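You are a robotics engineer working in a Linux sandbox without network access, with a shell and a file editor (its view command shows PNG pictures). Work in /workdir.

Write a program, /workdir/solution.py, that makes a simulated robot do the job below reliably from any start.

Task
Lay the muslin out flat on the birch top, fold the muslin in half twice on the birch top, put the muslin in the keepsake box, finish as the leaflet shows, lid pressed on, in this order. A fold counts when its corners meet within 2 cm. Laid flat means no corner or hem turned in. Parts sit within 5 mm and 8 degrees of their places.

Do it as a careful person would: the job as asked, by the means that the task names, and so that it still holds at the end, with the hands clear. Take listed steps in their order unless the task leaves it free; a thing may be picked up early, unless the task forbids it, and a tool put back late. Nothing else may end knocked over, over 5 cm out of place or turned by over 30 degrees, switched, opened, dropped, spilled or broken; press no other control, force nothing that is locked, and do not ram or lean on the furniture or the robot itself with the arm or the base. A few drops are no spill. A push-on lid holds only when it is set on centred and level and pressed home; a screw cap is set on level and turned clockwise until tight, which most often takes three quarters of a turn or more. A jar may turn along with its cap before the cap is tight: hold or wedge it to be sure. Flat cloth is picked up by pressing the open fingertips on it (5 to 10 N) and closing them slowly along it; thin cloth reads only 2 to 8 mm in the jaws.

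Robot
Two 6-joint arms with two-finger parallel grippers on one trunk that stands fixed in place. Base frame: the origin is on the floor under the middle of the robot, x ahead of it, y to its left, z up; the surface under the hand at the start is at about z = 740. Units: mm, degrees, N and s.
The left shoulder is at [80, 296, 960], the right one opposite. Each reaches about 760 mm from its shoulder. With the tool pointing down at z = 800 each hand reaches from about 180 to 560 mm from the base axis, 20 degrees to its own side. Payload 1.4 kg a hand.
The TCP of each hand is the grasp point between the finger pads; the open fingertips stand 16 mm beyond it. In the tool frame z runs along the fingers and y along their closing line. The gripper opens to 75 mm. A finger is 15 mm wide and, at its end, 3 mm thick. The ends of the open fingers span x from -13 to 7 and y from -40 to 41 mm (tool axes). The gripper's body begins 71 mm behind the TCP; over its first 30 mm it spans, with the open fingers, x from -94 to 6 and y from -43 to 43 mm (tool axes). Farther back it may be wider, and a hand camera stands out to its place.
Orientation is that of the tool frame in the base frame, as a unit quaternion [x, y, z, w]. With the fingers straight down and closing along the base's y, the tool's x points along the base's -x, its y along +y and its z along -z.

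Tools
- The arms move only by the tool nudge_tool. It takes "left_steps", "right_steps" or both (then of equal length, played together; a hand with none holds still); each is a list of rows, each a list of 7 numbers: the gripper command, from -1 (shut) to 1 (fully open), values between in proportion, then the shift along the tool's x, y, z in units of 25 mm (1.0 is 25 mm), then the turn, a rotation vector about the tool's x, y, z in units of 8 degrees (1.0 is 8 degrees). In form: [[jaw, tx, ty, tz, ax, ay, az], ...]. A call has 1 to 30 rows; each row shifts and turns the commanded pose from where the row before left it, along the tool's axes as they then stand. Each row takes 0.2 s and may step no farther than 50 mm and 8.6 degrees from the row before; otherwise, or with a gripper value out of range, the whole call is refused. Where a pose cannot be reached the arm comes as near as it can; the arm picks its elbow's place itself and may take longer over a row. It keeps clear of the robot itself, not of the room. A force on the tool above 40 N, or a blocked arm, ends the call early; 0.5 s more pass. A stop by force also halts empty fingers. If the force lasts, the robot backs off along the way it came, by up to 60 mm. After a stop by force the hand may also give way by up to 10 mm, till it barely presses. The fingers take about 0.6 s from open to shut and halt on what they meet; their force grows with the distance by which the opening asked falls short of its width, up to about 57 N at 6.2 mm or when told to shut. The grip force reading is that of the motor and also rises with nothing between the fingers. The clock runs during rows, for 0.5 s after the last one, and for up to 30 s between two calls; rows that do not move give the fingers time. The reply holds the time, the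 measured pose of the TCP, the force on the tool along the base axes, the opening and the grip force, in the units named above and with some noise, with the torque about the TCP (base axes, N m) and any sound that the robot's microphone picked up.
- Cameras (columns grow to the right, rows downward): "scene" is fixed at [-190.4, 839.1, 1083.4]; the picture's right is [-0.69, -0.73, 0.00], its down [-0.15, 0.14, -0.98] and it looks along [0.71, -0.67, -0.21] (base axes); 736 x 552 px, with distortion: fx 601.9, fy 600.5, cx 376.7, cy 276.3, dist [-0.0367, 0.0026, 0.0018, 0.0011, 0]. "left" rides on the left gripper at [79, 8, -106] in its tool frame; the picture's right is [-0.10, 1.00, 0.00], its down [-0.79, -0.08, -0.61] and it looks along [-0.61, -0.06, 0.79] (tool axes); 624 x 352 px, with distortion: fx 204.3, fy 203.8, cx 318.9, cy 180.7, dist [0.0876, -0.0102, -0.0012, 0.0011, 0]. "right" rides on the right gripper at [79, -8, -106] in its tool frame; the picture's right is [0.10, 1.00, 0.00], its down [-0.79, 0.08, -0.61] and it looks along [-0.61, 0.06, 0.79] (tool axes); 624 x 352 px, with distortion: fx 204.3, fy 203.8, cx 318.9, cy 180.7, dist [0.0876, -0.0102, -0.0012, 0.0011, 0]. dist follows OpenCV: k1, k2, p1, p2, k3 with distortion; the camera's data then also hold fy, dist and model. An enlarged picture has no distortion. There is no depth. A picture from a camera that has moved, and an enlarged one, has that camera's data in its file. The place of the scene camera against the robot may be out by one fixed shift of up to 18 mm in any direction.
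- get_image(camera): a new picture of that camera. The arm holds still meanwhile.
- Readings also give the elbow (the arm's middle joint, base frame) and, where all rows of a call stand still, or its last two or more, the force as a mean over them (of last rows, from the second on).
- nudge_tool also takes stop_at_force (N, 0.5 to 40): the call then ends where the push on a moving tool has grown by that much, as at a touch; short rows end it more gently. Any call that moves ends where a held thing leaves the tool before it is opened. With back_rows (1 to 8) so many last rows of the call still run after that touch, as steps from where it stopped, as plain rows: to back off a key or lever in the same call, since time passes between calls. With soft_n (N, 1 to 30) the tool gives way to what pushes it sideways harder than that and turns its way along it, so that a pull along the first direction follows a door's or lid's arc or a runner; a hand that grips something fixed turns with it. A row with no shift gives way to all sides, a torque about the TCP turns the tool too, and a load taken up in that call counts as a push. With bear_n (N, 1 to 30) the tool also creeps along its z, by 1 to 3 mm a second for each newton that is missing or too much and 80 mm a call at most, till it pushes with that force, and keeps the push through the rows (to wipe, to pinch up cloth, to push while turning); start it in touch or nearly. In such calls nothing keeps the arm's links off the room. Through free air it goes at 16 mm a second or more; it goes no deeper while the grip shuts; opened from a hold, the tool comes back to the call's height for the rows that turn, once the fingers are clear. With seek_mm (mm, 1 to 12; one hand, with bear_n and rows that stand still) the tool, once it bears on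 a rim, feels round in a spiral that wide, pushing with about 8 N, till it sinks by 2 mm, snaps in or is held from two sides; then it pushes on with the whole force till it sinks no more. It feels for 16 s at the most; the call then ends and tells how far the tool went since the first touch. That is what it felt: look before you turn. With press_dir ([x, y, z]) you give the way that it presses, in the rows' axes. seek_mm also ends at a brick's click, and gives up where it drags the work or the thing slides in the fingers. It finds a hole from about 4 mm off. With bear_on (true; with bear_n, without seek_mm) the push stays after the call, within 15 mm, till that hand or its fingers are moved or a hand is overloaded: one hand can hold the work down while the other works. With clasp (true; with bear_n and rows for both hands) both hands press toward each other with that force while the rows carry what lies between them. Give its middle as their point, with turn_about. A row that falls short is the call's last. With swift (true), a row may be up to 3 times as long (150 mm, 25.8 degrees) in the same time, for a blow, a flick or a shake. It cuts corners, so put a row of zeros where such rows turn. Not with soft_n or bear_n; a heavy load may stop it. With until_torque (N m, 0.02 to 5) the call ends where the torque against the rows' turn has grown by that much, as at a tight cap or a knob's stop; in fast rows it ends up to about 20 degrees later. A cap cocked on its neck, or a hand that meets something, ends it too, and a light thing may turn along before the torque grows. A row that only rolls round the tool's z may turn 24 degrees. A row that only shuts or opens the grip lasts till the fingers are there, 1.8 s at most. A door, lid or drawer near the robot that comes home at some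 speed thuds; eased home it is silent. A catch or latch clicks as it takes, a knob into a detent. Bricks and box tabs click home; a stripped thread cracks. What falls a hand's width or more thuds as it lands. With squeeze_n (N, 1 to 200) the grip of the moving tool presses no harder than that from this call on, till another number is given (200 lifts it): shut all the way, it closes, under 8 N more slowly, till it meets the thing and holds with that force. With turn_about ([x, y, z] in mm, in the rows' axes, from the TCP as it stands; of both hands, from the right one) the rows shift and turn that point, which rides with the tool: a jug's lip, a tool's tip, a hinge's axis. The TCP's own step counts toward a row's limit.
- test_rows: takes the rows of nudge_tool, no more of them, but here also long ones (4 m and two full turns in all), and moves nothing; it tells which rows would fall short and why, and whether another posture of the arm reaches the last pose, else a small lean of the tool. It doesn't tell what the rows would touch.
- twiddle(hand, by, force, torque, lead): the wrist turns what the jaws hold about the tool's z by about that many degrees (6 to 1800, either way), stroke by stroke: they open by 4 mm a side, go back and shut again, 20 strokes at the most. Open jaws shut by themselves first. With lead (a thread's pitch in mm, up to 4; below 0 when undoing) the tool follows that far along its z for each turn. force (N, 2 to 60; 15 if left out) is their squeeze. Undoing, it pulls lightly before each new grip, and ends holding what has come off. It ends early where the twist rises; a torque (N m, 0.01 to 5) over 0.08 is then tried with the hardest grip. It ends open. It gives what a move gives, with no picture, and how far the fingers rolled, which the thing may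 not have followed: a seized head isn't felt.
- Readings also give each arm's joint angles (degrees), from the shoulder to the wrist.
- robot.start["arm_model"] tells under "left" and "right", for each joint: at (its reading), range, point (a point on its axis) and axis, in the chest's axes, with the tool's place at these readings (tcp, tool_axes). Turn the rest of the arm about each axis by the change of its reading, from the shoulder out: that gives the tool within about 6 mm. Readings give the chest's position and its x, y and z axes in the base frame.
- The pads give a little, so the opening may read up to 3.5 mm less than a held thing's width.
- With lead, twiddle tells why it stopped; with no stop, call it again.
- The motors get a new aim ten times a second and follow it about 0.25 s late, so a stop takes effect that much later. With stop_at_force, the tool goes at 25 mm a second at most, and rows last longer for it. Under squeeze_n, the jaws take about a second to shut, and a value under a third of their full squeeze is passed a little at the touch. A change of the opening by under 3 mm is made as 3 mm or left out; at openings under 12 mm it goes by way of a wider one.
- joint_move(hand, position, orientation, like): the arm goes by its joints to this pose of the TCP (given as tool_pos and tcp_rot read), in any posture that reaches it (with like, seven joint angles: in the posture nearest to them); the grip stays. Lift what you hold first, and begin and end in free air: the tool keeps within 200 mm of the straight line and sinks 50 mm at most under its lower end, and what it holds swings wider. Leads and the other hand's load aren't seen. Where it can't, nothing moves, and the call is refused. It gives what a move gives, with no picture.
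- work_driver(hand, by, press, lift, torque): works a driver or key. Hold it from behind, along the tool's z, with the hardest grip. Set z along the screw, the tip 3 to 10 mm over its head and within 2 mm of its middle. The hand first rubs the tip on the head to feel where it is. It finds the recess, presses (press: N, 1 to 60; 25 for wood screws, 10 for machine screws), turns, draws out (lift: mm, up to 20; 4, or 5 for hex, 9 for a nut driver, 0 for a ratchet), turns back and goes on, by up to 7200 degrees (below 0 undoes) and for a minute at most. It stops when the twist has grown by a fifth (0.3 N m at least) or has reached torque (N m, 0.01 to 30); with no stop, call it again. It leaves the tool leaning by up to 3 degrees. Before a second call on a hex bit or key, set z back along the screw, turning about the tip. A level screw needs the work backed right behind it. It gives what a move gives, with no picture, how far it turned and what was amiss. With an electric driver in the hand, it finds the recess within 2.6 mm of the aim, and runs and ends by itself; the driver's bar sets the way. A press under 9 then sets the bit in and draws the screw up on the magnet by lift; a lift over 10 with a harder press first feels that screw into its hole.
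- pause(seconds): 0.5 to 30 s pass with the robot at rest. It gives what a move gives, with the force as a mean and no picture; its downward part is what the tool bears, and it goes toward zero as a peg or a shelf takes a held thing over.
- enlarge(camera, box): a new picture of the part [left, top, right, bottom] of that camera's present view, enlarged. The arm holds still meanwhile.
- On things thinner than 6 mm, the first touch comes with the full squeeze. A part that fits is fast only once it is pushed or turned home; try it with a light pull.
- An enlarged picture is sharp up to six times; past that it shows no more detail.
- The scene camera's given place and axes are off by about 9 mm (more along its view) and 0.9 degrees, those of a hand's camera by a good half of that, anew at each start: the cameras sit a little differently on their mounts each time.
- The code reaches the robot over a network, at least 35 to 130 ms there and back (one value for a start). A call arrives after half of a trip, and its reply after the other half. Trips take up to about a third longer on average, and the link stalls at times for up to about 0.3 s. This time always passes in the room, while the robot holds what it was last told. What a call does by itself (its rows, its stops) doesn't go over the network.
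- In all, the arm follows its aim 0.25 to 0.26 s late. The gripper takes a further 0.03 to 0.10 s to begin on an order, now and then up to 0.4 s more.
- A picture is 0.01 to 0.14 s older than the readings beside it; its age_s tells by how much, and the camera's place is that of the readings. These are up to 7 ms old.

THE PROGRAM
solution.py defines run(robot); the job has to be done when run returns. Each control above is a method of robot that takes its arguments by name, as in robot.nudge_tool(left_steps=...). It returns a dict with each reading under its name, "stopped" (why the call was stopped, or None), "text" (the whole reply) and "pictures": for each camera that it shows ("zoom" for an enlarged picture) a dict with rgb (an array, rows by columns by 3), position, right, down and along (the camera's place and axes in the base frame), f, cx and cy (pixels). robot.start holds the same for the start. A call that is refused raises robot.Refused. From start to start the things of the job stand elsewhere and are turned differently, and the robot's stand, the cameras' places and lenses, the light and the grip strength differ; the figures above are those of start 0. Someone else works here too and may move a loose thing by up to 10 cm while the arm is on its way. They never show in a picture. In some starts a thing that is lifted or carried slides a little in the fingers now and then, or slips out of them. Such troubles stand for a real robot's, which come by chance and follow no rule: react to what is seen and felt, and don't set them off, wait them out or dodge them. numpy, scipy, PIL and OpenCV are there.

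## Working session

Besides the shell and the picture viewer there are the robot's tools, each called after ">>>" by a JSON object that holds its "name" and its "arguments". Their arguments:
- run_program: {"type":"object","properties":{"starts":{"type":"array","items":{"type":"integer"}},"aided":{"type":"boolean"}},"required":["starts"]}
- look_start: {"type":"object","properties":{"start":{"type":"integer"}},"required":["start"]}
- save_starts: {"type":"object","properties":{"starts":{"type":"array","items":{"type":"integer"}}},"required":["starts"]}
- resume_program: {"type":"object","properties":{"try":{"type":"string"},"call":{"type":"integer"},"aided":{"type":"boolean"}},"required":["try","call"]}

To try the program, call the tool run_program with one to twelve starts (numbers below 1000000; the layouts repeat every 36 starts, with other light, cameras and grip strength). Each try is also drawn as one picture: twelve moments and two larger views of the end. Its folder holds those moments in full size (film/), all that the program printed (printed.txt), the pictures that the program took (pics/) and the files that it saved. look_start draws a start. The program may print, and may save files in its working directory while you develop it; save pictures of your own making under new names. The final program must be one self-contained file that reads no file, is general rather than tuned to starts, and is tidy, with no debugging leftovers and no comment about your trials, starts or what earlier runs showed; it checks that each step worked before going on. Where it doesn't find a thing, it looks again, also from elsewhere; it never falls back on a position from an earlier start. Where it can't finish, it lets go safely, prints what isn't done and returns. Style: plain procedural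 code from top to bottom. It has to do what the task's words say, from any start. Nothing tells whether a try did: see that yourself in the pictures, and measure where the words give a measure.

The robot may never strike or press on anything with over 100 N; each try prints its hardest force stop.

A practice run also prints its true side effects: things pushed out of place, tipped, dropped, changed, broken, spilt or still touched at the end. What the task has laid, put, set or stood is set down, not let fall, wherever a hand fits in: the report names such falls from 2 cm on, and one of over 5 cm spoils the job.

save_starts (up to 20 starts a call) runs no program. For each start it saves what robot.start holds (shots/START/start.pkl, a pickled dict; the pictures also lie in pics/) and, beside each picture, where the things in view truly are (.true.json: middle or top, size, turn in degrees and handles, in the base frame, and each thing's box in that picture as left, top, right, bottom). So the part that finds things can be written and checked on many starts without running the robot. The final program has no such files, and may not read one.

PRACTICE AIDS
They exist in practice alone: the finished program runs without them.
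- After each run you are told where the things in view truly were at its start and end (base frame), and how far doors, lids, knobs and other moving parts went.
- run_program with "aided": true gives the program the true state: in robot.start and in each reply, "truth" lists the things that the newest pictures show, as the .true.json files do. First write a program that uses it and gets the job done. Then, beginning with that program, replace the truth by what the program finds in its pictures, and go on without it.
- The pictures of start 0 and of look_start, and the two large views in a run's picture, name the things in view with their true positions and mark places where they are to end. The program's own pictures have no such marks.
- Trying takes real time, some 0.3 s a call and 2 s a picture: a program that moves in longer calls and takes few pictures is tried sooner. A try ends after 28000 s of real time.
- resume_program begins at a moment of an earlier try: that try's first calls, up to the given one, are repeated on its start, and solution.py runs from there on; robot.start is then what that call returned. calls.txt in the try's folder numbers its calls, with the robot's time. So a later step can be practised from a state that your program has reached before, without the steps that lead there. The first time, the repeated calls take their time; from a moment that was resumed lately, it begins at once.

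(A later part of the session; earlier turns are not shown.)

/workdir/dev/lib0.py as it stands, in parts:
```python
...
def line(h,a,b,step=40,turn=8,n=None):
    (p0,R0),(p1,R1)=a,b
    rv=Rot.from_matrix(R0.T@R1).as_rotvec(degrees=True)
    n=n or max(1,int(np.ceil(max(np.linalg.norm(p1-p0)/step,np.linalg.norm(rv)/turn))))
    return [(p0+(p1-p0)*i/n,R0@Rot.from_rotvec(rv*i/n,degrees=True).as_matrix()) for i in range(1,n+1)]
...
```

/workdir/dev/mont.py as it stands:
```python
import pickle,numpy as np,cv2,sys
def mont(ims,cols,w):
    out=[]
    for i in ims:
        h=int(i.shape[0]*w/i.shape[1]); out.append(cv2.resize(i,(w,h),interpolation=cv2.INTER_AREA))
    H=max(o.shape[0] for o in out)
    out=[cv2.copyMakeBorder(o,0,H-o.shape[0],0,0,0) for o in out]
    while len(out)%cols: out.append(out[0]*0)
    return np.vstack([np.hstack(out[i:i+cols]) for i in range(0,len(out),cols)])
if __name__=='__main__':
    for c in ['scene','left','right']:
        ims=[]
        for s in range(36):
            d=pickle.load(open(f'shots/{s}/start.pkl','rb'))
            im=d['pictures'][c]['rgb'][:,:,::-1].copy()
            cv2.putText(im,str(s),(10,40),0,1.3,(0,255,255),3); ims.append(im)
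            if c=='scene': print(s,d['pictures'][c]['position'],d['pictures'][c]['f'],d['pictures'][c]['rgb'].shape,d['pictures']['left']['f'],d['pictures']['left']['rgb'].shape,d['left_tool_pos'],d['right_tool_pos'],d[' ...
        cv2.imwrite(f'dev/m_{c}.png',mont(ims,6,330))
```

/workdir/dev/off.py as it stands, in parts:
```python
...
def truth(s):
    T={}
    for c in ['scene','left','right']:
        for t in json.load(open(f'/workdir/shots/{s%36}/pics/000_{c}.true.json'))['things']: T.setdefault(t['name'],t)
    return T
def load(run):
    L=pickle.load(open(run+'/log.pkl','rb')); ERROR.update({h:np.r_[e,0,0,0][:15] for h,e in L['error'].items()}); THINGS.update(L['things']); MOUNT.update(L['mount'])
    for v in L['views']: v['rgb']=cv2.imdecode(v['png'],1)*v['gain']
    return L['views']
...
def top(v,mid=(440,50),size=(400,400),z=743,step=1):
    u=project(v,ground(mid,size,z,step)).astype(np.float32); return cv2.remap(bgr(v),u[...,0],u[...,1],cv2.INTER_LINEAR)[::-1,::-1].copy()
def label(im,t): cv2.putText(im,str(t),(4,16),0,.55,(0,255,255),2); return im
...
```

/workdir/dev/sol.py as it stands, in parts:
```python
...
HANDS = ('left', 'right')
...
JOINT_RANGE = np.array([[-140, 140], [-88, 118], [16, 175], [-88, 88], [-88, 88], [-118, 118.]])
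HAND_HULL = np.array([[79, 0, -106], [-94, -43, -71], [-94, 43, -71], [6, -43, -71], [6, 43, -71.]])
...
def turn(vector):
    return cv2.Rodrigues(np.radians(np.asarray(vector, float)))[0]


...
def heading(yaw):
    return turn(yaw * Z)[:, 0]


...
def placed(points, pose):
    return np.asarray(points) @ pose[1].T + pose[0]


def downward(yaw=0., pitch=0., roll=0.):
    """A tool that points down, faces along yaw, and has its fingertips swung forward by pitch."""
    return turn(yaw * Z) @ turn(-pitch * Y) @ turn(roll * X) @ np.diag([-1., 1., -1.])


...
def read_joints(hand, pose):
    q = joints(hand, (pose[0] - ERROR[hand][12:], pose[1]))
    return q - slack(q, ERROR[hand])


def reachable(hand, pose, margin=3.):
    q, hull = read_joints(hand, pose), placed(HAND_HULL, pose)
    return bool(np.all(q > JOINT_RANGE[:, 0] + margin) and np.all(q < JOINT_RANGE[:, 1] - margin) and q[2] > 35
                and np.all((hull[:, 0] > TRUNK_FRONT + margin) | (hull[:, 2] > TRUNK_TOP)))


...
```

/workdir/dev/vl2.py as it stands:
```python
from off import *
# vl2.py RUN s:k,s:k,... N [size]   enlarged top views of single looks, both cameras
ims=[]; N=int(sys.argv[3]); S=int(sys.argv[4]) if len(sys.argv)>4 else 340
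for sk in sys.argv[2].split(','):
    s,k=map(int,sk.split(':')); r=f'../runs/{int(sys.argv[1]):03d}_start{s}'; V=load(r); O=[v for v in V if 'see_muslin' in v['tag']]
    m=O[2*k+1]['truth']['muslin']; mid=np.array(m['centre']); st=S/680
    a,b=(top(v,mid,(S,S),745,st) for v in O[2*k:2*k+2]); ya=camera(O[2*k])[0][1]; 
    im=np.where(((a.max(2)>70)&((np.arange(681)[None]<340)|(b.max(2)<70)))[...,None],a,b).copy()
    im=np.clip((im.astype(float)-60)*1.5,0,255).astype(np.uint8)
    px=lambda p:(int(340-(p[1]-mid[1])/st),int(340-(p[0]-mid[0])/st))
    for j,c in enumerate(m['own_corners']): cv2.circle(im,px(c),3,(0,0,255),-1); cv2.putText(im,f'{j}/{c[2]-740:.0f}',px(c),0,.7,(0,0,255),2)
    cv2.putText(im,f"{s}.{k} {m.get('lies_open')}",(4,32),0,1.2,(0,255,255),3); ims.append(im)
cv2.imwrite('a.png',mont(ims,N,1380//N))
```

View /workdir/dev/a.png

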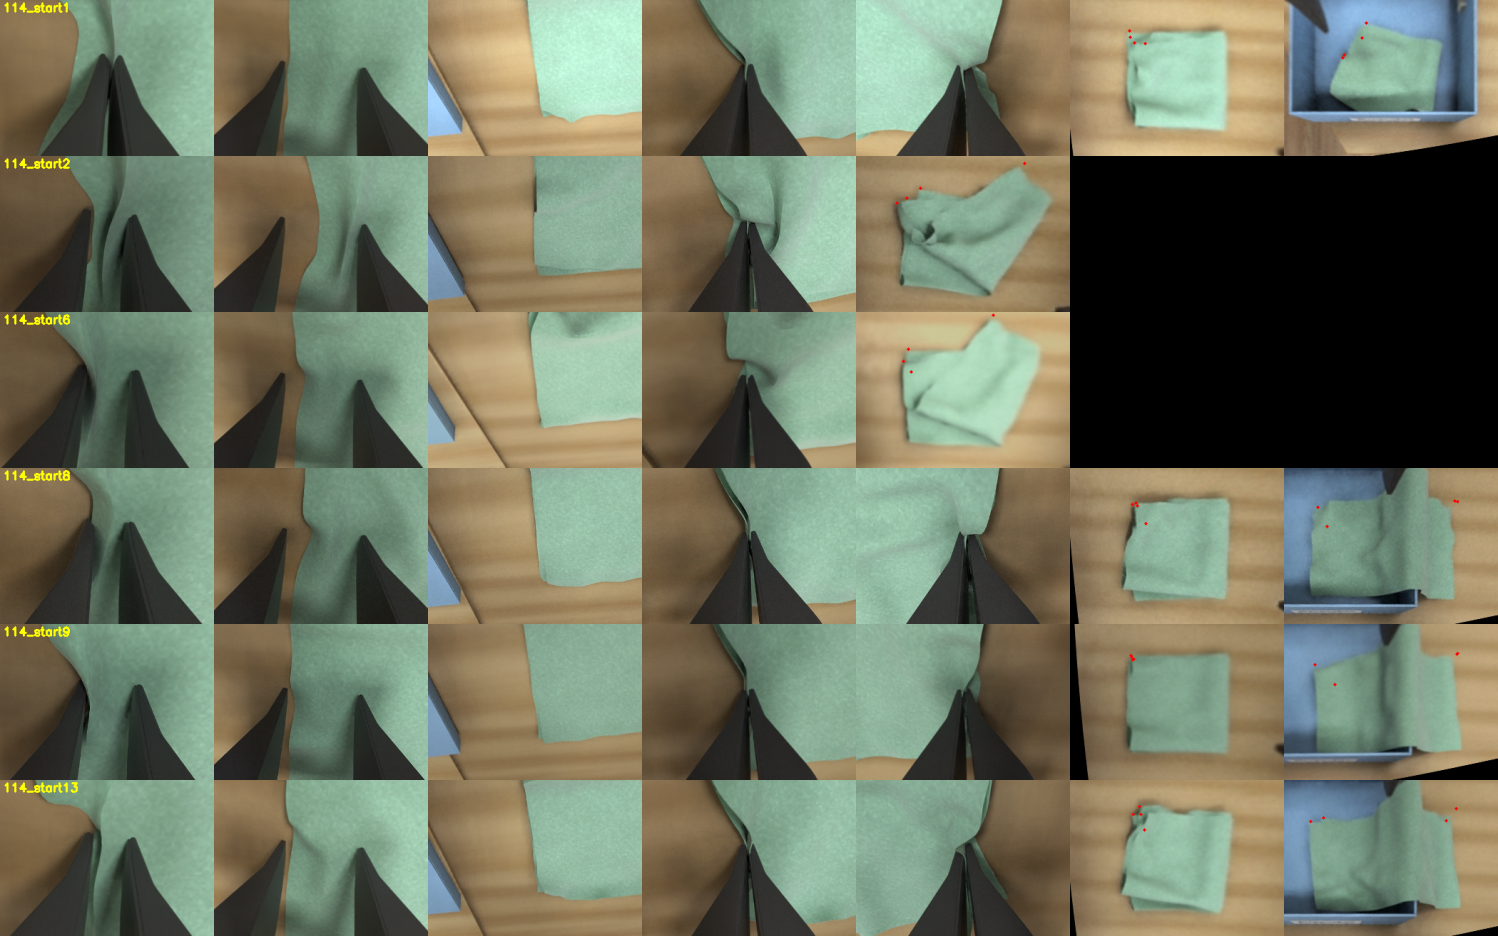

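```bash
cd /workdir/dev; python3 vl2.py 114 1:5,2:2,8:2,9:2,10:4,13:6 3; cat > t60.py <<'E'
from off import *
for hand in HANDS:
  for x in (280,350):
    for lean in (-75,-57,-45,-30,0,30,45,57,75):
        ok=[]
        for y in range(-300,700,10):
            for pitch in (0,):
                R=downward(0,pitch,lean); p=np.array([x,y,765.])-R@[0,0,16]
                if reachable(hand,(p,R),4): ok.append(y); break
        print(hand,x,lean,'z-axis',R[:,2].round(2),(min(ok),max(ok),len(ok)) if ok else None)
E
python3 t60.py; grep -h "muslin (" ../runs/10[7-9]_*/out.txt ../runs/110_*/out.txt | cut -c1-130 | head -40; cat e58.py | head -40
```

```text
left 280 -75 z-axis [ 0.  -1.  -0.3] (-300, 320, 63)
left 280 -57 z-axis [ 0.  -0.8 -0.5] (-300, 430, 74)
left 280 -45 z-axis [ 0.  -0.7 -0.7] (-300, 500, 81)
left 280 -30 z-axis [ 0.  -0.5 -0.9] (-280, 590, 88)
left 280 0 z-axis [ 0.  0. -1.] (-150, 690, 85)
left 280 30 z-axis [ 0.   0.5 -0.9] (10, 690, 69)
left 280 45 z-axis [ 0.   0.7 -0.7] (100, 690, 60)
left 280 57 z-axis [ 0.   0.8 -0.5] (170, 690, 53)
left 280 75 z-axis [ 0.   1.  -0.3] (280, 690, 42)
left 350 -75 z-axis [ 0.  -1.  -0.3] (-300, 280, 59)
left 350 -57 z-axis [ 0.  -0.8 -0.5] (-300, 390, 70)
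left 350 -45 z-axis [ 0.  -0.7 -0.7] (-290, 460, 76)
left 350 -30 z-axis [ 0.  -0.5 -0.9] (-230, 550, 79)
left 350 0 z-axis [ 0.  0. -1.] (-100, 690, 80)
left 350 30 z-axis [ 0.   0.5 -0.9] (50, 690, 65)
left 350 45 z-axis [ 0.   0.7 -0.7] (140, 690, 56)
left 350 57 z-axis [ 0.   0.8 -0.5] (210, 690, 49)
left 350 75 z-axis [ 0.   1.  -0.3] (320, 690, 38)
right 280 -75 z-axis [ 0.  -1.  -0.3] (-300, -280, 3)
right 280 -57 z-axis [ 0.  -0.8 -0.5] (-300, -170, 14)
right 280 -45 z-axis [ 0.  -0.7 -0.7] (-300, -100, 21)
right 280 -30 z-axis [ 0.  -0.5 -0.9] (-300, -10, 30)
right 280 0 z-axis [ 0.  0. -1.] (-300, 150, 46)
right 280 30 z-axis [ 0.   0.5 -0.9] (-300, 280, 59)
right 280 45 z-axis [ 0.   0.7 -0.7] (-300, 340, 65)
right 280 57 z-axis [ 0.   0.8 -0.5] (-300, 370, 68)
right 280 75 z-axis [ 0.   1.  -0.3] (-300, 390, 70)
right 350 -75 z-axis [ 0.  -1.  -0.3] None
right 350 -57 z-axis [ 0.  -0.8 -0.5] (-300, -210, 10)
right 350 -45 z-axis [ 0.  -0.7 -0.7] (-300, -140, 17)
right 350 -30 z-axis [ 0.  -0.5 -0.9] (-300, -50, 26)
right 350 0 z-axis [ 0.  0. -1.] (-300, 100, 41)
right 350 30 z-axis [ 0.   0.5 -0.9] (-300, 230, 54)
right 350 45 z-axis [ 0.   0.7 -0.7] (-300, 290, 60)
right 350 57 z-axis [ 0.   0.8 -0.5] (-300, 330, 64)
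right 350 75 z-axis [ 0.   1.  -0.3] (-280, 350, 64)
[256 t316] look 8 muslin (434,229,1) (437,-42,1) (430,-46,3) (429,230,1) 0.5 754.0 {}
[267 t336] tent muslin (446,212,1) (441,-24,1) (435,-39,3) (433,222,5) 0.48 761.0 {}
[282 t357] tent muslin (425,219,1) (416,-30,1) (408,-42,3) (413,227,5) 0.46 765.0 {}
[298 t375] hung muslin (427,10,41) (413,-9,38) (410,-17,26) (413,17,26) 0.08 914.0 {}
[304 t384] look 9 muslin (432,113,4) (410,90,2) (410,79,3) (395,98,1) 0.26 767.0 {}
[317 t406] hung muslin (423,177,47) (408,170,47) (409,160,31) (393,180,43) 0.07 923.0 {}
[318 t411] laid muslin (442,403,7) (429,389,5) (428,371,10) (422,374,4) 0.22 789.0 {}
[324 t418] in muslin (442,403,7) (428,389,5) (428,372,10) (421,374,4) 0.26 770.0 {}
[310 t360] look 9 muslin (435,218,4) (409,-56,1) (415,-57,4) (438,218,5) 0.49 765.0 {}
[322 t378] twisted muslin (557,46,3) (285,23,1) (285,17,3) (558,43,3) 0.49 764.0 {}
[326 t383] look 10 muslin (556,46,3) (284,23,1) (285,18,3) (557,43,4) 0.49 764.0 {}
[341 t409] look 11 muslin (434,18,2) (431,56,1) (418,41,1) (437,21,3) 0.28 768.0 {}
[355 t430] hung muslin (355,31,29) (351,63,28) (319,50,35) (357,36,36) 0.09 918.0 {}
[356 t437] laid muslin (431,392,5) (401,381,7) (423,387,12) (396,489,4) 0.2 798.0 {}
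[362 t444] in muslin (431,391,5) (401,380,7) (423,385,12) (395,488,4) 0.22 795.0 {}
[237 t283] look 7 muslin (432,221,1) (426,-53,1) (429,-53,10) (433,212,10) 0.49 759.0 {}
[248 t303] tent muslin (418,217,1) (408,-45,1) (409,-44,12) (416,208,11) 0.46 766.0 {}
[262 t319] tent muslin (426,207,1) (422,-30,1) (423,-29,10) (426,184,11) 0.43 769.0 {}
[279 t342] hung muslin (413,-1,24) (407,0,25) (431,-19,50) (411,16,49) 0.09 921.0 {}
[285 t351] look 8 muslin (417,73,1) (417,72,2) (437,88,6) (416,101,0) 0.27 778.0 {}
[298 t372] hung muslin (377,153,2) (388,154,1) (420,166,32) (415,204,34) 0.11 909.0 {}
[299 t376] laid muslin (282,292,35) (395,291,69) (422,354,12) (418,356,4) 0.32 832.0 {}
[305 t384] in muslin (301,291,88) (410,324,33) (422,354,13) (418,356,4) 0.3 828.0 {}
[213 t250] look 6 muslin (438,228,7) (432,-45,2) (416,-45,3) (434,227,5) 0.5 767.0 {}
[224 t267] twisted muslin (542,143,6) (319,0,3) (312,12,3) (535,149,4) 0.46 777.0 {}
[228 t272] look 7 muslin (542,143,6) (316,-1,3) (309,11,3) (535,149,4) 0.47 776.0 {}
[244 t300] look 8 muslin (437,47,5) (427,24,1) (428,146,1) (463,124,29) 0.31 773.0 {}
[257 t315] hung muslin (347,41,25) (332,38,28) (364,143,1) (378,112,6) 0.1 909.0 {}
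[258 t322] laid muslin (407,363,5) (423,361,5) (362,302,93) (273,325,43) 0.31 835.0 {}
[264 t328] in muslin (407,363,5) (423,361,5) (335,323,80) (273,324,42) 0.31 825.0 {}
def tips_to(p, yaw, pitch=0, roll=0): return finger_ends_at('left', np.array(p, float), downward(yaw, pitch, roll))
def hover(spot, yaw, z, w=46):
    move('left', tips_to(spot + 80 * Z, yaw), tips_to(spot + (z + 14) * Z, yaw), jaw=w); home_in({'left': tips_to(spot + (z + 14) * Z, yaw)}, 1.5); lower('left', tips_to(spot + z * Z, yaw)); closeup('left', 130)
    close_slowly(['left']); say('   hover', opening('left'), ends_at('left') - spot)
def middle_line(edge):
    found = corners(edge); near, far = ((found[e, 'left'][0] + found[e, 'right'][0]) / 2 for e in (-1, 1)); return near, far, unit(far - near)
def stow(spot, yaw):
    hover(spot, yaw, 4); rot = aimed('left')[1]
    play({'left': [tips_to(spot + r * heading(yaw + 90) * (1 if abs(yaw) < 45 else -1) + h * Z, yaw) for r, h in ((0, 20), (-5, 45), (-15, 75), (-30, 105), (-40, 135), (-40, 165))]}, rest=2); closeup('left', 250); muslin('hung'); say('   w', opening('left'))
    box = THINGS['box']; yaw = bearing(box[1][:, 0])
    move('left', *[tips_to(placed([-15, y, h], box), yaw) for y, h in ((-170, 190), (-110, 190), (-70, 175), (-40, 150), (-15, 120), (10, 90), (30, 60), (45, 35), (55, 18))], step=22); muslin('laid')
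    grip(['left'], 30); lift(['left'], 110, step=20); stowed()
def main(robot):
    restore(robot, BLOB); v = variant(VARIANTS); say('variant', v)
    views, edge = see_muslin(); meet('start'); near, far, ahead = middle_line(edge); yaw = bearing(ahead); along = heading(yaw + 90); park('right')
    if v[0] == 'A':
        for side in v[1]:
            pinch({'left': single_pose('left', far - 13 * ahead if side == 'f' else near + 10 * ahead, along)}, v[2]); shift('left', 10 * Z, rest=1); closeup('left', 200); muslin('tent'); grip(['left'], 30); lift(['left'], 60)
            edge = muslin_outline([look('left', (near + far) / 2, 0, 200)], near); near, far, _ = middle_line(edge)
        spot = (near + far) / 2; hover(spot, yaw, 4, 40)
        way = [(0, 60), (-10, 100), (-40, 140), (-80, 165)] + [(run - 80, h) for run, h in FIRST_FOLD]
        play({'left': [tips_to(spot + r * along + (h - 16) * Z, yaw) for r, h in way[:5]]}, rest=2); muslin('hung'); say('   w', opening('left'))
        play({'left': [tips_to(spot + r * along + (h - 16) * Z, yaw) for r, h in way[5:]]}); let_go(['left'], 0 * X)
        DBG['meet'] = 'twice'; views, edge = see_muslin(); mark('twice')
        found = corners(edge); near, far = found[-1, 'left'][0], found[1, 'left'][0]; yaw = bearing(far - near); park('right'); stow((near + far) / 2 - 8 * heading(yaw + 90), yaw)
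    else:
        spot = (near + far) / 2
        move('left', tips_to(spot + 80 * Z, yaw), tips_to(spot + 14 * Z, yaw), jaw=75); home_in({'left': tips_to(spot + 14 * Z, yaw)}, 2); press_down(['left']); shift('left', v[1] * Z); closeup('left', 250)
        a = aimed('left'); move('left', (a[0] + lane(150) - spot, turn((-90 - yaw) * Z) @ a[1]), step=v[2], rest=1); closeup('left', 250); muslin('twisted'); lift(['left'], 100, step=20)
        DBG['meet'] = 'turned'; views, edge = see_muslin()
        fold_once(edge); DBG['meet'] = 'twice'; views, edge = see_muslin(); mark('twice')
        found = corners(edge); l, r = found[-1, 'left'][0], found[-1, 'right'][0]; yaw = bearing(r - l); park('right'); stow((l + r) / 2 + 8 * heading(yaw + 90), yaw)
VARIANTS = [('A', 'fn', 38), ('B', 8, 3), ('A', 'nf', 38), ('B', 12, 6)]
```

View /workdir/dev/a.png

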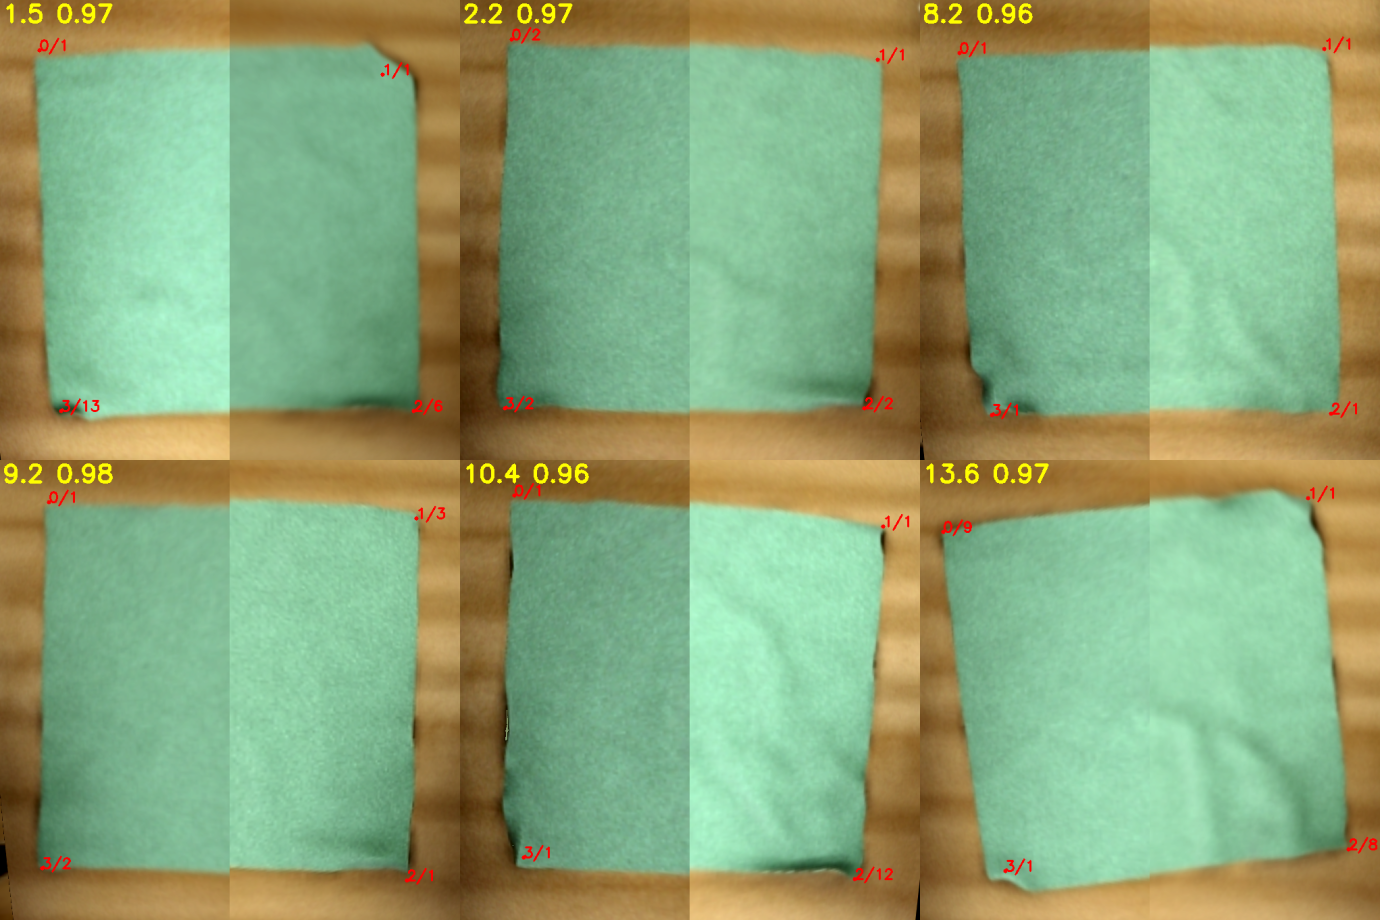

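```bash
cd /workdir/dev; python3 - <<'E'
from off import *
ims=[]
for s in (0,33,5,15):
    for c in ('left','scene'):
        im=cv2.imread(f'../shots/{s}/pics/000_{c}.png'); ims.append(label(cv2.resize(im,(624,352 if c=='left' else 468))[-352:].copy(),f'{s} {c}'))
cv2.imwrite('a.png',mont(ims,2,624))
T=truth(0)
for n,t in T.items(): print(n,t.get('centre') or t.get('top'),t.get('size'))
E
```

```text
muslin [444.0, 51.0, 758.0] None
birch top [536.0, -5.0, 740.0] [970.0, 612.0]
keepsake box inside [375.0, 315.0, 744.0] [200.0, 200.0]
little tray [563.0, -230.0, 756.0] [199.0, 56.0, 20.0]
tooth tin [582.0, -390.0, 757.0] [41.0, 41.0, 25.0]
toy brick [463.0, -378.0, 758.0] [25.0, 45.0, 24.0]
keepsake lid [376.0, -148.0, 769.0] [216.0, 216.0, 47.0]
room light switch [300.0, -483.0, 1150.0] None
keepsake box [375.0, 315.0, 775.0] [208.0, 208.0, 70.0]
lid board [434.0, -245.0, 743.0] [270.0, 320.0, 6.0]
```

View /workdir/dev/a.png

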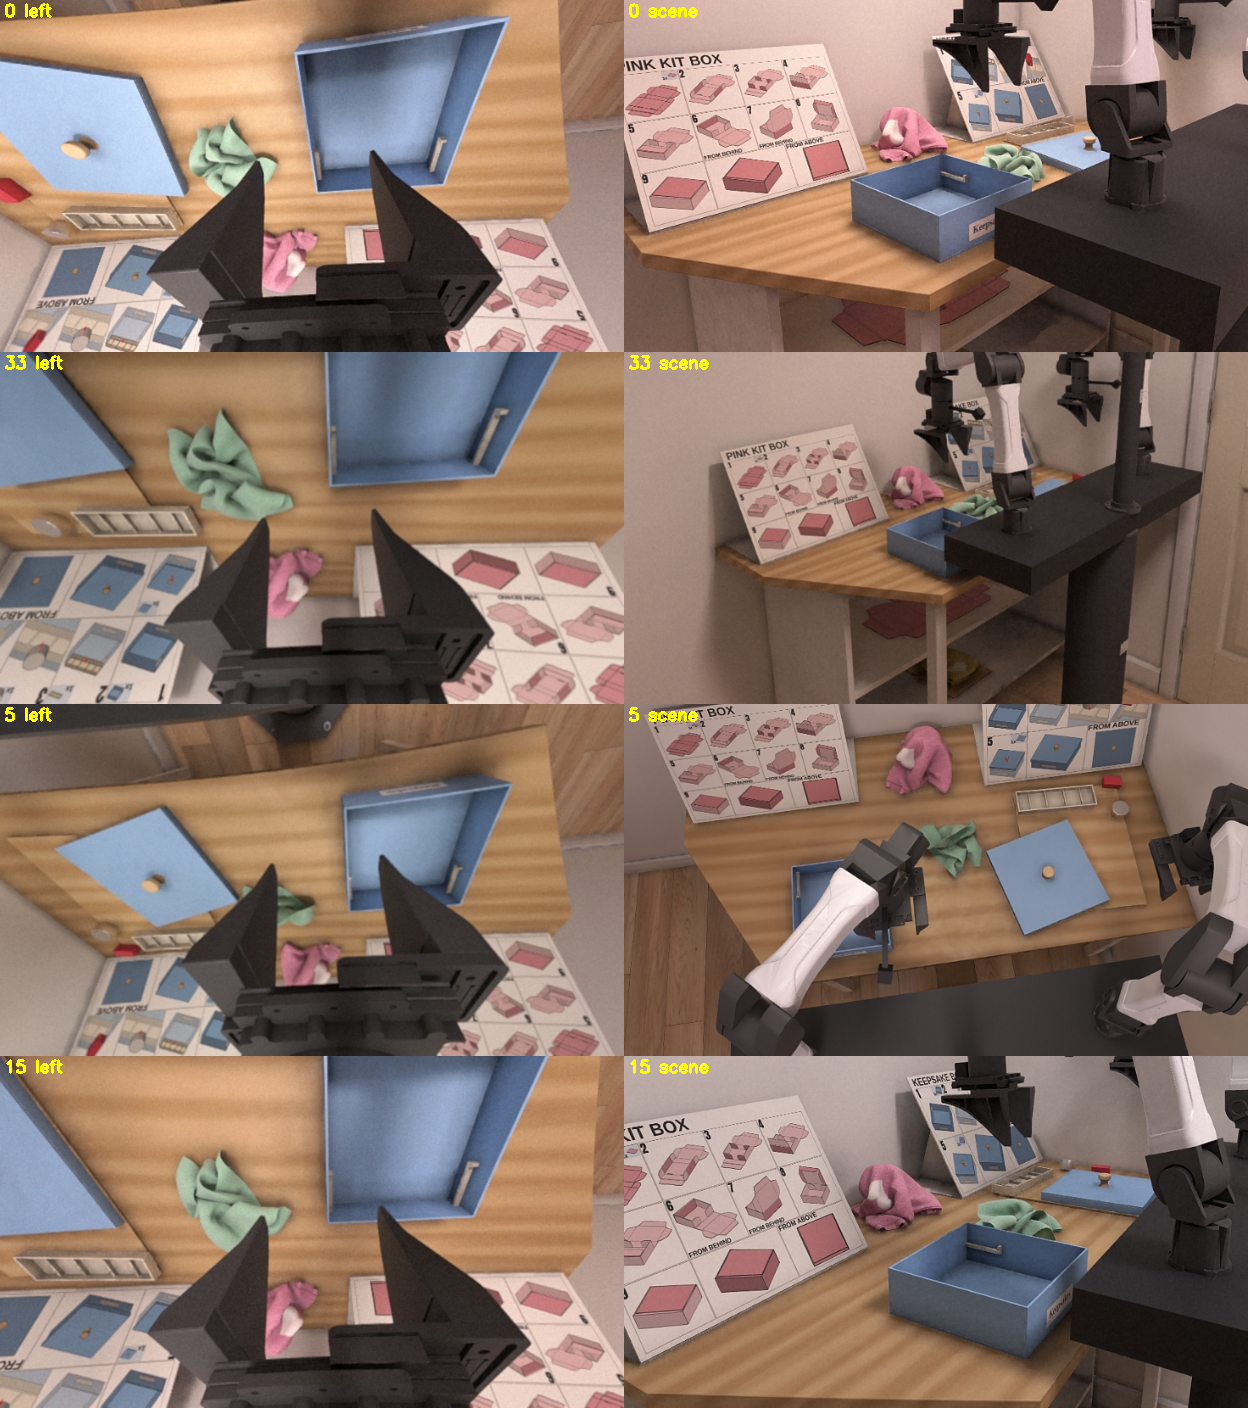

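```bash
cd /workdir/dev; python3 - <<'E'
from off import *
ims=[]
for r in ('114_start9','075_start34'):
    V=load('../runs/'+r); L=[v for v in V[:7]]
    acc=[]
    for v in L:
        im=top(v,(430,400),(600,900),740,2); acc.append(im)
    for k in (0,2,6):
        im=acc[k]
        for x in range(200,800,100): cv2.line(im,(0,(730-x)//2),(450,(730-x)//2),(255,255,255),1); cv2.putText(im,str(x),(2,(730-x)//2),0,.4,(0,255,255))
        for y in range(0,900,100): cv2.line(im,((850-y)//2,0),((850-y)//2,300),(255,255,255),1); cv2.putText(im,str(y),((850-y)//2,12),0,.4,(0,255,255))
        ims.append(im)
cv2.imwrite('a.png',mont(ims,3,500))
E
```

```text
(no output)
```

View /workdir/dev/a.png

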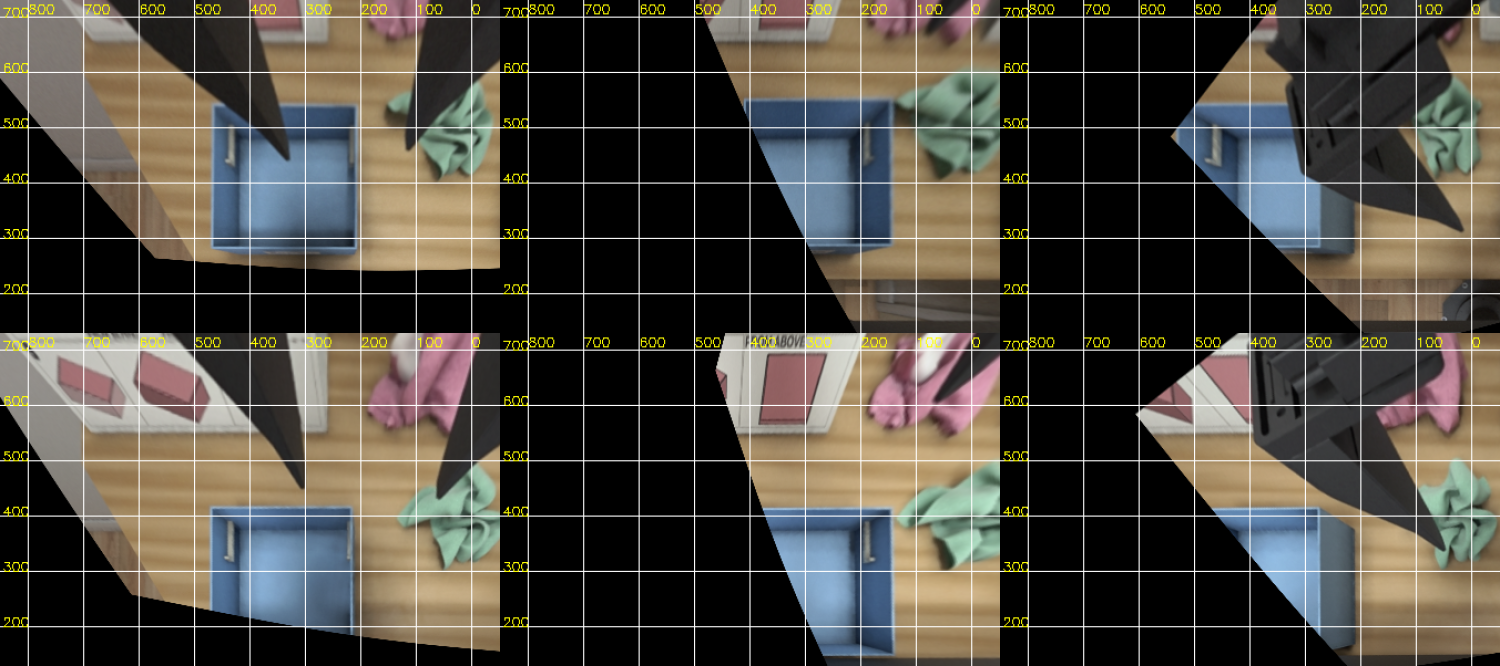

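```bash
cd /workdir
sed -n 1,215p src/p4_parts.py
```

```text
# ---------------------------------------------------------------- finding the parts

STANDING = (10, 10, 2, 4, 4, 10)                    # how far a pose may be off: shifts and turns
FALLEN = (15, 15, 12, 15, 15, 15)
LEVEL = (15, 15, .7, .1, .1, 10)
IN_HAND = (4, 4, 3, 5, 5, 5)


def over(name, points, margin=0.):
    """Which points lie within a thing's outline, seen from above."""
    return np.all(abs((points - THINGS[name][0]) @ THINGS[name][1])[..., :2] < np.divide(SIZE[name][:2], 2) + margin, -1)


def resting_heights(name, points):
    """About how high a thing would stand at these points."""
    if name == 'box':
        return np.full(points.shape[:-1], TABLE)
    in_box = {'lid': 62, 'tray': 38}.get(name) or np.where('tray' in THINGS and over('tray', points), 44, 14)
    return TABLE + np.where(over('box', points), in_box, 3)


def roundness(view, pixels, radius):
    """How well the picture's edges run round each point of a grid, at that many cells from it."""
    slopes = [np.gradient(cv2.GaussianBlur(np.log(sample(view['rgb'][..., i], pixels) + .1), (0, 0), .6)) for i in (0, 2)]
    field = sum((a + 1j * b) ** 2 for a, b in slopes) / (sum(a * a + b * b for a, b in slopes) + .002)
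    local = ground((0, 0), (24, 24), 0, 1)[..., :2] @ [1, 1j]
    ring = (abs(abs(local) - radius) < .8) * np.exp(2j * np.angle(local))
    return sum(cv2.filter2D(part(field), -1, part(ring) / abs(ring).sum()) for part in (np.real, np.imag))


def search(name, views, target):
    """The pose in which a thing best explains the views, best near target, and how well (up to 1)."""
    size, step, own = np.array(SIZE[name]), 6. if COLOUR[name] == 'blue' else 2.5, COLOUR[name]
    grid = ground(STATE['home'][0] + [55, -320, 0], (430, 970), TABLE, step)
    grid[..., 2] = resting_heights(name, grid)
    pixels = [project(view, grid + size[2] * (.5 if name == 'brick' else .95) * Z) for view in views]
    others = {'blue': ['wood'], 'red': ['wood', 'white', 'blue', 'green']}.get(own, ['wood', 'blue', 'green', 'red'])
    votes = np.array([np.where(sample(colour(view, own), at) > 0, 1, -1 * np.any(
        [sample(colour(view, hue), at) > 0 for hue in others], 0)) for view, at in zip(views, pixels)])
    evidence = np.float32(votes.sum(0) / np.maximum(abs(votes).sum(0), 1))
    alike = {'box': 'lid', 'lid': 'box', 'tin': 'tray'}.get(name)
    if alike and not over('box', THINGS['tray' if name == 'tin' else 'lid'][0], 108 * (name != 'tin')):
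        evidence[over(alike, grid)] = 0
    local, matches = ground((0, 0), [2 * step * np.ceil(size.max() * .75 / step + 6)] * 2, 0, step), {}
    for yaw in range(0, SYMMETRY[name], 6 if size.max() > 100 else 15):
        beyond = np.max((abs(local @ turn(yaw * Z)) - size / 2)[..., :2], -1) + step * (name == 'tin')
        inside, ring = beyond < 0, (beyond > 2 * step) & (beyond < 5 * step)
        pattern = np.float32(inside / inside.sum() - ring / ring.sum()) / 2
        matches[yaw] = cv2.filter2D(evidence, -1, pattern, borderType=cv2.BORDER_CONSTANT)
    if name == 'tin':
        rings = [cv2.dilate(roundness(view, at, size[0] / 2 / step), np.ones((3, 3))) for view, at in zip(views, pixels)]
        matches[0] = np.where(over('box', grid), np.mean(rings, 0) * (evidence > 0) * .8, matches[0])
    unlikely = np.maximum(distance(grid, target) - 120, 0) / 700
    yaw = max(matches, key=lambda yaw: np.max(matches[yaw] - unlikely))
    best = np.argmax(matches[yaw] - unlikely)
    return (grid.reshape(-1, 3)[best], turn(wrap(yaw, SYMMETRY[name]) * Z)), matches[yaw].flat[best]


def fit(name, views, pose, spread, reaches=(9, 7, 5, 3, 3)):
    """Moves a pose until the thing's outline lies on its borders, in the last view's frame. None if they don't bear it out."""
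    spread = np.r_[spread, .4, 1.5 * np.tile(BACKLASH, len(views) - 1)]
    x = np.zeros(len(spread))

    def eyes(x):
        return [camera(view, None, play) for view, play in zip(views, [*x[7:].reshape(-1, 6), 0])]

    def view_gaps(x):
        return [gaps(view, part, nudged(pose, x), eye) + x[6] for view, part, eye in zip(views, seen, eyes(x))]

    for reach in reaches:
        seen = [seen_borders(view, name, nudged(pose, x), eye, reach) for view, eye in zip(views, eyes(x))]
        x = improve(lambda x: (np.concatenate(view_gaps(x)), x / spread), x, reach / 5)
    counts = [np.sum(abs(gap) < 1.2) for gap in view_gaps(x)]
    STATE['fit'] = [int(c) for c in counts], [len(g) for g in view_gaps(x)], round(float(x[6]), 2)
    return nudged(pose, x) if counts[-1] >= 18 and min(counts) >= 8 and sum(counts) >= 20 * len(views) else None


def look(hand, target, yaw, back=135):
    """A picture, taken facing about along yaw, that shows the target just short of the fingertips."""
    tries = [(splay, pitch, roll) for splay in range(-45, 46, 15) for pitch in range(-32, 50, 8) for roll in (0, 12, 24)]
    for splay, pitch, roll in sorted(tries, key=lambda option: np.dot(np.square(option), (1, 1, 2))):
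        rotation = downward(yaw + splay, pitch, -roll)
        pose = target - rotation @ [25 - back / 3, 0, back], rotation
        if reachable(hand, pose, 5) and clear(pose, 75, 20):
            move(hand, pose, jaw=75, rest=2)
            break
    return picture(hand)


def doubt(name, pose):
    return LEVEL if name == 'box' else FALLEN if over('box', pose[0], SIZE[name][1] / 2) else STANDING


def recognise(name, views, target):
    pose, match = search(name, views, target)
    STATE['match'] = match
    guesses = [(pose[0], turn(yaw * Z) @ pose[1]) for yaw in range(0, 180, 45 if name == 'brick' else 180) if match > .5]
    if name != 'box' and name in THINGS and over('box', THINGS[name][0]):
        guesses.append(THINGS[name])
    fits = list(filter(None, (fit(name, views, guess, doubt(name, guess)) for guess in guesses)))
    if fits:
        THINGS[name] = max(fits, key=lambda pose: sum(len(seen_borders(view, name, pose, camera(view), 2)[0]) for view in views))
    return bool(fits)


def locate(hand, name):
    """Looks for a thing where it was last seen and then all over the hand's side. Gives the views that show it."""
    home = STATE['home'][0]
    places = [(THINGS[name][0] + SIZE[name][2] / 2 * Z, 200 if COLOUR[name] == 'blue' else 135)] if name in THINGS else []
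    places += [(home + [x, y, 0], 200) for y in {'left': (-260, 0), 'right': (-620, -340)}[hand] for x in (180, 30)]
    for target, back in places:
        views = [look(hand, target, azimuth(hand, target) / 2 + splay, back) for splay in (-20, 20)]
        if recognise(name, views, target):
            return views
    return None


# ---------------------------------------------------------------- carrying the parts

GRIPS = {                                           # how high the fingers end; the thing's width at each yaw of the hand
    'tray': (7, {0: 49.3, 180: 49.3}), 'brick': (13, {0: 25, 90: 45, 180: 25, 270: 45}),
    'tin': (12, dict.fromkeys(range(0, 360, 15), 41)), 'lid': (27, dict.fromkeys(range(0, 360, 15), 27.5))}


def upright(pose):
    return pose[0], turn(bearing(pose[1][:, 0]) * Z)


def facing(rotation):
    return bearing(rotation[:, 1]) - 90


def grasp_options(hand, name, final):
    """Ways of taking a thing, each with a cost: the hand's pose, the thing's width there, and the opening."""
    (height, widths), (position, rotation) = GRIPS[name], THINGS[name]
    for side, width in widths.items():
        yaw = bearing(rotation[:, 0]) + side
        away, crosswise = wrap(yaw - azimuth(hand, position)), width > min(widths.values())
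        if abs(away) > 115 or final and crosswise:
            continue
        ends = placed(height * Z, THINGS[name]) - 8 * (name == 'tray') * heading(yaw)
        cost = 400 * crosswise + (wrap(yaw) if final else away / 2) ** 2 / 10
        for pitch in range(-40, 41, 5):
            for roll in (0, -8, 8, -16, 16, -24, 24):
                axes = downward(yaw, pitch, roll)
                for room, extra in ((26, 0), (14, 300)):
                    yield cost + extra + pitch ** 2 + 6 * roll ** 2, (ends - axes @ [0, 0, FINGERTIP], axes), width, min(width + room, 75)


def plan(hand, name, goal, final):
    """A way of taking a thing, and the thing's pose at the goal, that the arm reaches with room to spare."""
    start = upright(THINGS[name])
    period = SYMMETRY[name] if final or COLOUR[name] in ('blue', 'white') else 15

    def free(pose, jaw):
        return reachable(hand, pose, 5) and reachable(hand, (pose[0] + 45 * Z, pose[1]), 2) and clear(pose, jaw, 3, name)

    for _, grasp, width, jaw in sorted(grasp_options(hand, name, final), key=lambda option: option[0]):
        if free(grasp, jaw):
            spins = [goal[1] @ turn(k * Z) @ start[1].T for k in range(0, 360, period)]
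            spin = min(spins, key=lambda spin: abs(wrap(facing(spin @ grasp[1]) - (not final) * azimuth(hand, goal[0]) / 2)))
            end = goal[0] + spin @ (grasp[0] - start[0]), spin @ grasp[1]
            if reachable(hand, end, 5) if final else free(end, jaw):
                return grasp, width, jaw, (goal[0], spin @ start[1])
    return None


def lower(hand, pose, beyond=0.):
    """Lowers the hand in short steps to that pose, or beyond it, till it is held up. Gives how much too high it stays."""
    before = where(hand)[0][2], aimed(hand)[0][2]
    while aimed(hand)[0][2] > before[1] - 13:
        z = where(hand)[0][2]
        rest = z - pose[0][2] + beyond
        step = min(rest, np.clip(rest - 30, 4, 12))
        if rest < 1.5 or not move(hand, corrected(hand, (at_height(pose[0], z - step), pose[1])), step=8):
            break
        if where(hand)[0][2] < before[0] - 2:
            before = where(hand)[0][2], aimed(hand)[0][2]
    return where(hand)[0][2] - pose[0][2]


def holds(hand):
    return JAW[hand] == 0 and abs(opening(hand) + 1 - STATE['width']) < 4.5


def note_grasp(hand, pose):
    position, rotation = where(hand)
    STATE['grasp'] = rotation.T @ (pose[0] - position), rotation.T @ pose[1]


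def in_hand(hand):
    """Where the held thing is."""
    pose = where(hand)
    return placed(STATE['grasp'][0], pose), pose[1] @ STATE['grasp'][1]


def hand_for(pose, above=0.):
    """The hand's pose that brings the held thing to that pose, or so far above it."""
    rotation = pose[1] @ STATE['grasp'][1].T
    return pose[0] + above * Z - rotation @ STATE['grasp'][0], rotation


def release(hand, room):
    """Stops pressing, opens the fingers by that much beyond the thing's width, and lifts them off it."""
    if aimed(hand)[0][2] < where(hand)[0][2] - 4:
        move(hand, where(hand), step=12)
    grip([hand], min(STATE['width'] + room, 75))
    lift([hand], 30, step=10)
    lift([hand], 60)


def take(hand, name, goal, final=False):
    """Finds a thing and takes it. Gives the pose that it is to have at the goal, or None."""
```

```bash
cd /workdir/dev; python3 - <<'E'
import json,numpy as np
d=json.load(open('../shots/0/pics/000_scene.json')); print({k:d[k] for k in d if k in('position','f','cx','cy')})
k=736/624
for (u,v,z) in ((995-624,207+116,880),(995-624,256+116,820),(1219-624,297+116,880)):
    r=np.array(d['along'])+np.array(d['right'])*(u*k-d['cx'])/d['f']+np.array(d['down'])*(v*k-d['cy'])/d['f']
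    print(np.array(d['position'])+r*(z-d['position'][2])/r[2])
E
cat > t61.py <<'E'
from off import *
import sol
def reach(hand,pose,margin=4):
    q,hull=read_joints(hand,pose),placed(HAND_HULL,pose)
    return bool(np.all(q>JOINT_RANGE[:,0]+margin) and np.all(q<JOINT_RANGE[:,1]-margin) and q[2]>35), q.round(), hull[hull[:,0].argmin()].round()
for home in ((375,315),(275,315),(375,215)):
  print('home',home)
  B=lambda a,o,z: np.array([home[0]-145,home[1]+165,z+740.])+a*heading(30)+o*heading(120)
  for psi in (10,20,30):
    for o,z,lean in ((10,0,-60),(60,10,-60),(-105,100,17),(-190,60,55),(-220,22,57),(-220,22,45)):
        R=turn(lean*heading(30))@downward(30,psi); print(psi,o,lean,*reach('left',(B(75,o,z)-R@[0,0,16],R)))
E
python3 t61.py
```

```text
{'position': [-190.4, 839.1, 1083.4], 'f': 601.9, 'cx': 376.7, 'cy': 276.3}
[139.68874271 451.22772852 880.        ]
[143.9506545  444.38528197 820.        ]
[-85.05327733 464.40278608 880.        ]
home (375, 315)
10 10 -60 True [67. 67. 79. 71. 52. 50.] [158. 556. 793.]
10 60 -60 False [72. 74. 62. 86. 48. 56.] [133. 600. 803.]
10 -105 17 True [ 15.  19. 112.  43. -19. -13.] [277. 350. 942.]
10 -190 55 True [-10.  59.  74.  81. -47. -50.] [348. 228. 861.]
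10 -220 57 False [-13.  72.  60.  87. -46. -55.] [364. 200. 820.]
10 -220 45 True [-11.  59.  76.  69. -40. -46.] [357. 212. 837.]
20 10 -60 True [70. 61. 92. 56. 58. 44.] [152. 534. 784.]
20 60 -60 True [75. 67. 77. 72. 55. 52.] [127. 577. 794.]
20 -105 17 True [ 13.  11. 124.  30. -21. -11.] [260. 346. 924.]
20 -190 55 True [-13.  52.  87.  67. -53. -46.] [325. 233. 850.]
20 -220 57 True [-16.  65.  75.  73. -52. -52.] [341. 205. 810.]
20 -220 45 True [-14.  53.  89.  56. -46. -43.] [336. 215. 824.]
30 10 -60 True [ 72.  55. 106.  37.  63.  36.] [149. 511. 773.]
30 60 -60 True [78. 60. 90. 56. 61. 46.] [124. 554. 783.]
30 -105 17 True [ 11.   3. 135.  16. -24.  -9.] [245. 345. 903.]
30 -190 55 True [-16.  46. 100.  52. -59. -40.] [305. 241. 838.]
30 -220 57 True [-19.  58.  88.  58. -59. -47.] [321. 214. 798.]
30 -220 45 True [-17.  47. 101.  41. -52. -39.] [316. 222. 809.]
home (275, 315)
10 10 -60 True [81. 66. 85. 77. 42. 65.] [ 58. 556. 793.]
10 60 -60 False [85. 72. 67. 91. 39. 69.] [ 33. 600. 803.]
10 -105 17 True [ 21.  -1. 136.  37. -18.  -7.] [177. 350. 942.]
10 -190 55 True [-13.  43. 108.  66. -45. -54.] [248. 228. 861.]
10 -220 57 True [-17.  55.  98.  69. -44. -59.] [264. 200. 820.]
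10 -220 45 True [-14.  43. 109.  54. -38. -50.] [257. 212. 837.]
20 10 -60 True [85. 62. 93. 70. 48. 64.] [ 52. 534. 784.]
20 60 -60 True [89. 68. 77. 83. 45. 69.] [ 27. 577. 794.]
20 -105 17 True [ 19. -11. 145.  27. -19.  -5.] [160. 346. 924.]
20 -190 55 True [-17.  38. 117.  57. -51. -52.] [225. 233. 850.]
20 -220 57 True [-21.  51. 107.  60. -49. -58.] [241. 205. 810.]
20 -220 45 True [-18.  39. 118.  45. -44. -49.] [236. 215. 824.]
30 10 -60 True [ 89.  59. 101.  61.  55.  64.] [ 49. 511. 773.]
30 60 -60 True [93. 64. 86. 75. 52. 68.] [ 24. 554. 783.]
30 -105 17 True [ 18. -21. 155.  18. -21.  -2.] [145. 345. 903.]
30 -190 55 True [-21.  34. 125.  46. -56. -50.] [205. 241. 838.]
30 -220 57 True [-25.  48. 115.  51. -55. -57.] [221. 214. 798.]
30 -220 45 True [-23.  36. 126.  35. -50. -48.] [216. 222. 809.]
home (375, 215)
10 10 -60 True [ 60.  53. 112.  44.  56.  40.] [158. 456. 793.]
10 60 -60 True [ 67.  56. 101.  60.  52.  50.] [133. 500. 803.]
10 -105 17 True [ -3.  18. 113.  49. -20. -31.] [277. 250. 942.]
10 -190 55 False [-23.  70.  55.  99. -39. -63.] [348. 128. 861.]
10 -220 57 False [-25.  91.  21. 114. -38. -67.] [364. 100. 820.]
10 -220 45 False [-23.  69.  57.  87. -34. -60.] [357. 112. 837.]
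20 10 -60 True [ 63.  48. 124.  26.  60.  32.] [152. 434. 784.]
20 60 -60 True [ 70.  51. 112.  46.  57.  45.] [127. 477. 794.]
20 -105 17 True [ -6.  11. 122.  39. -25. -31.] [260. 246. 924.]
20 -190 55 False [-26.  63.  68.  89. -46. -63.] [325. 133. 850.]
20 -220 57 False [-28.  78.  47.  98. -45. -66.] [341. 105. 810.]
20 -220 45 True [-27.  63.  69.  76. -41. -59.] [336. 115. 824.]
30 10 -60 True [ 66.  44. 136.   4.  64.  21.] [149. 411. 773.]
30 60 -60 True [ 74.  47. 123.  30.  63.  38.] [124. 454. 783.]
30 -105 17 True [-10.   5. 132.  28. -31. -31.] [245. 245. 903.]
30 -190 55 True [-29.  58.  79.  79. -52. -61.] [305. 141. 838.]
30 -220 57 False [-32.  71.  62.  86. -52. -65.] [321. 114. 798.]
30 -220 45 True [-30.  58.  81.  66. -48. -58.] [316. 122. 809.]
```

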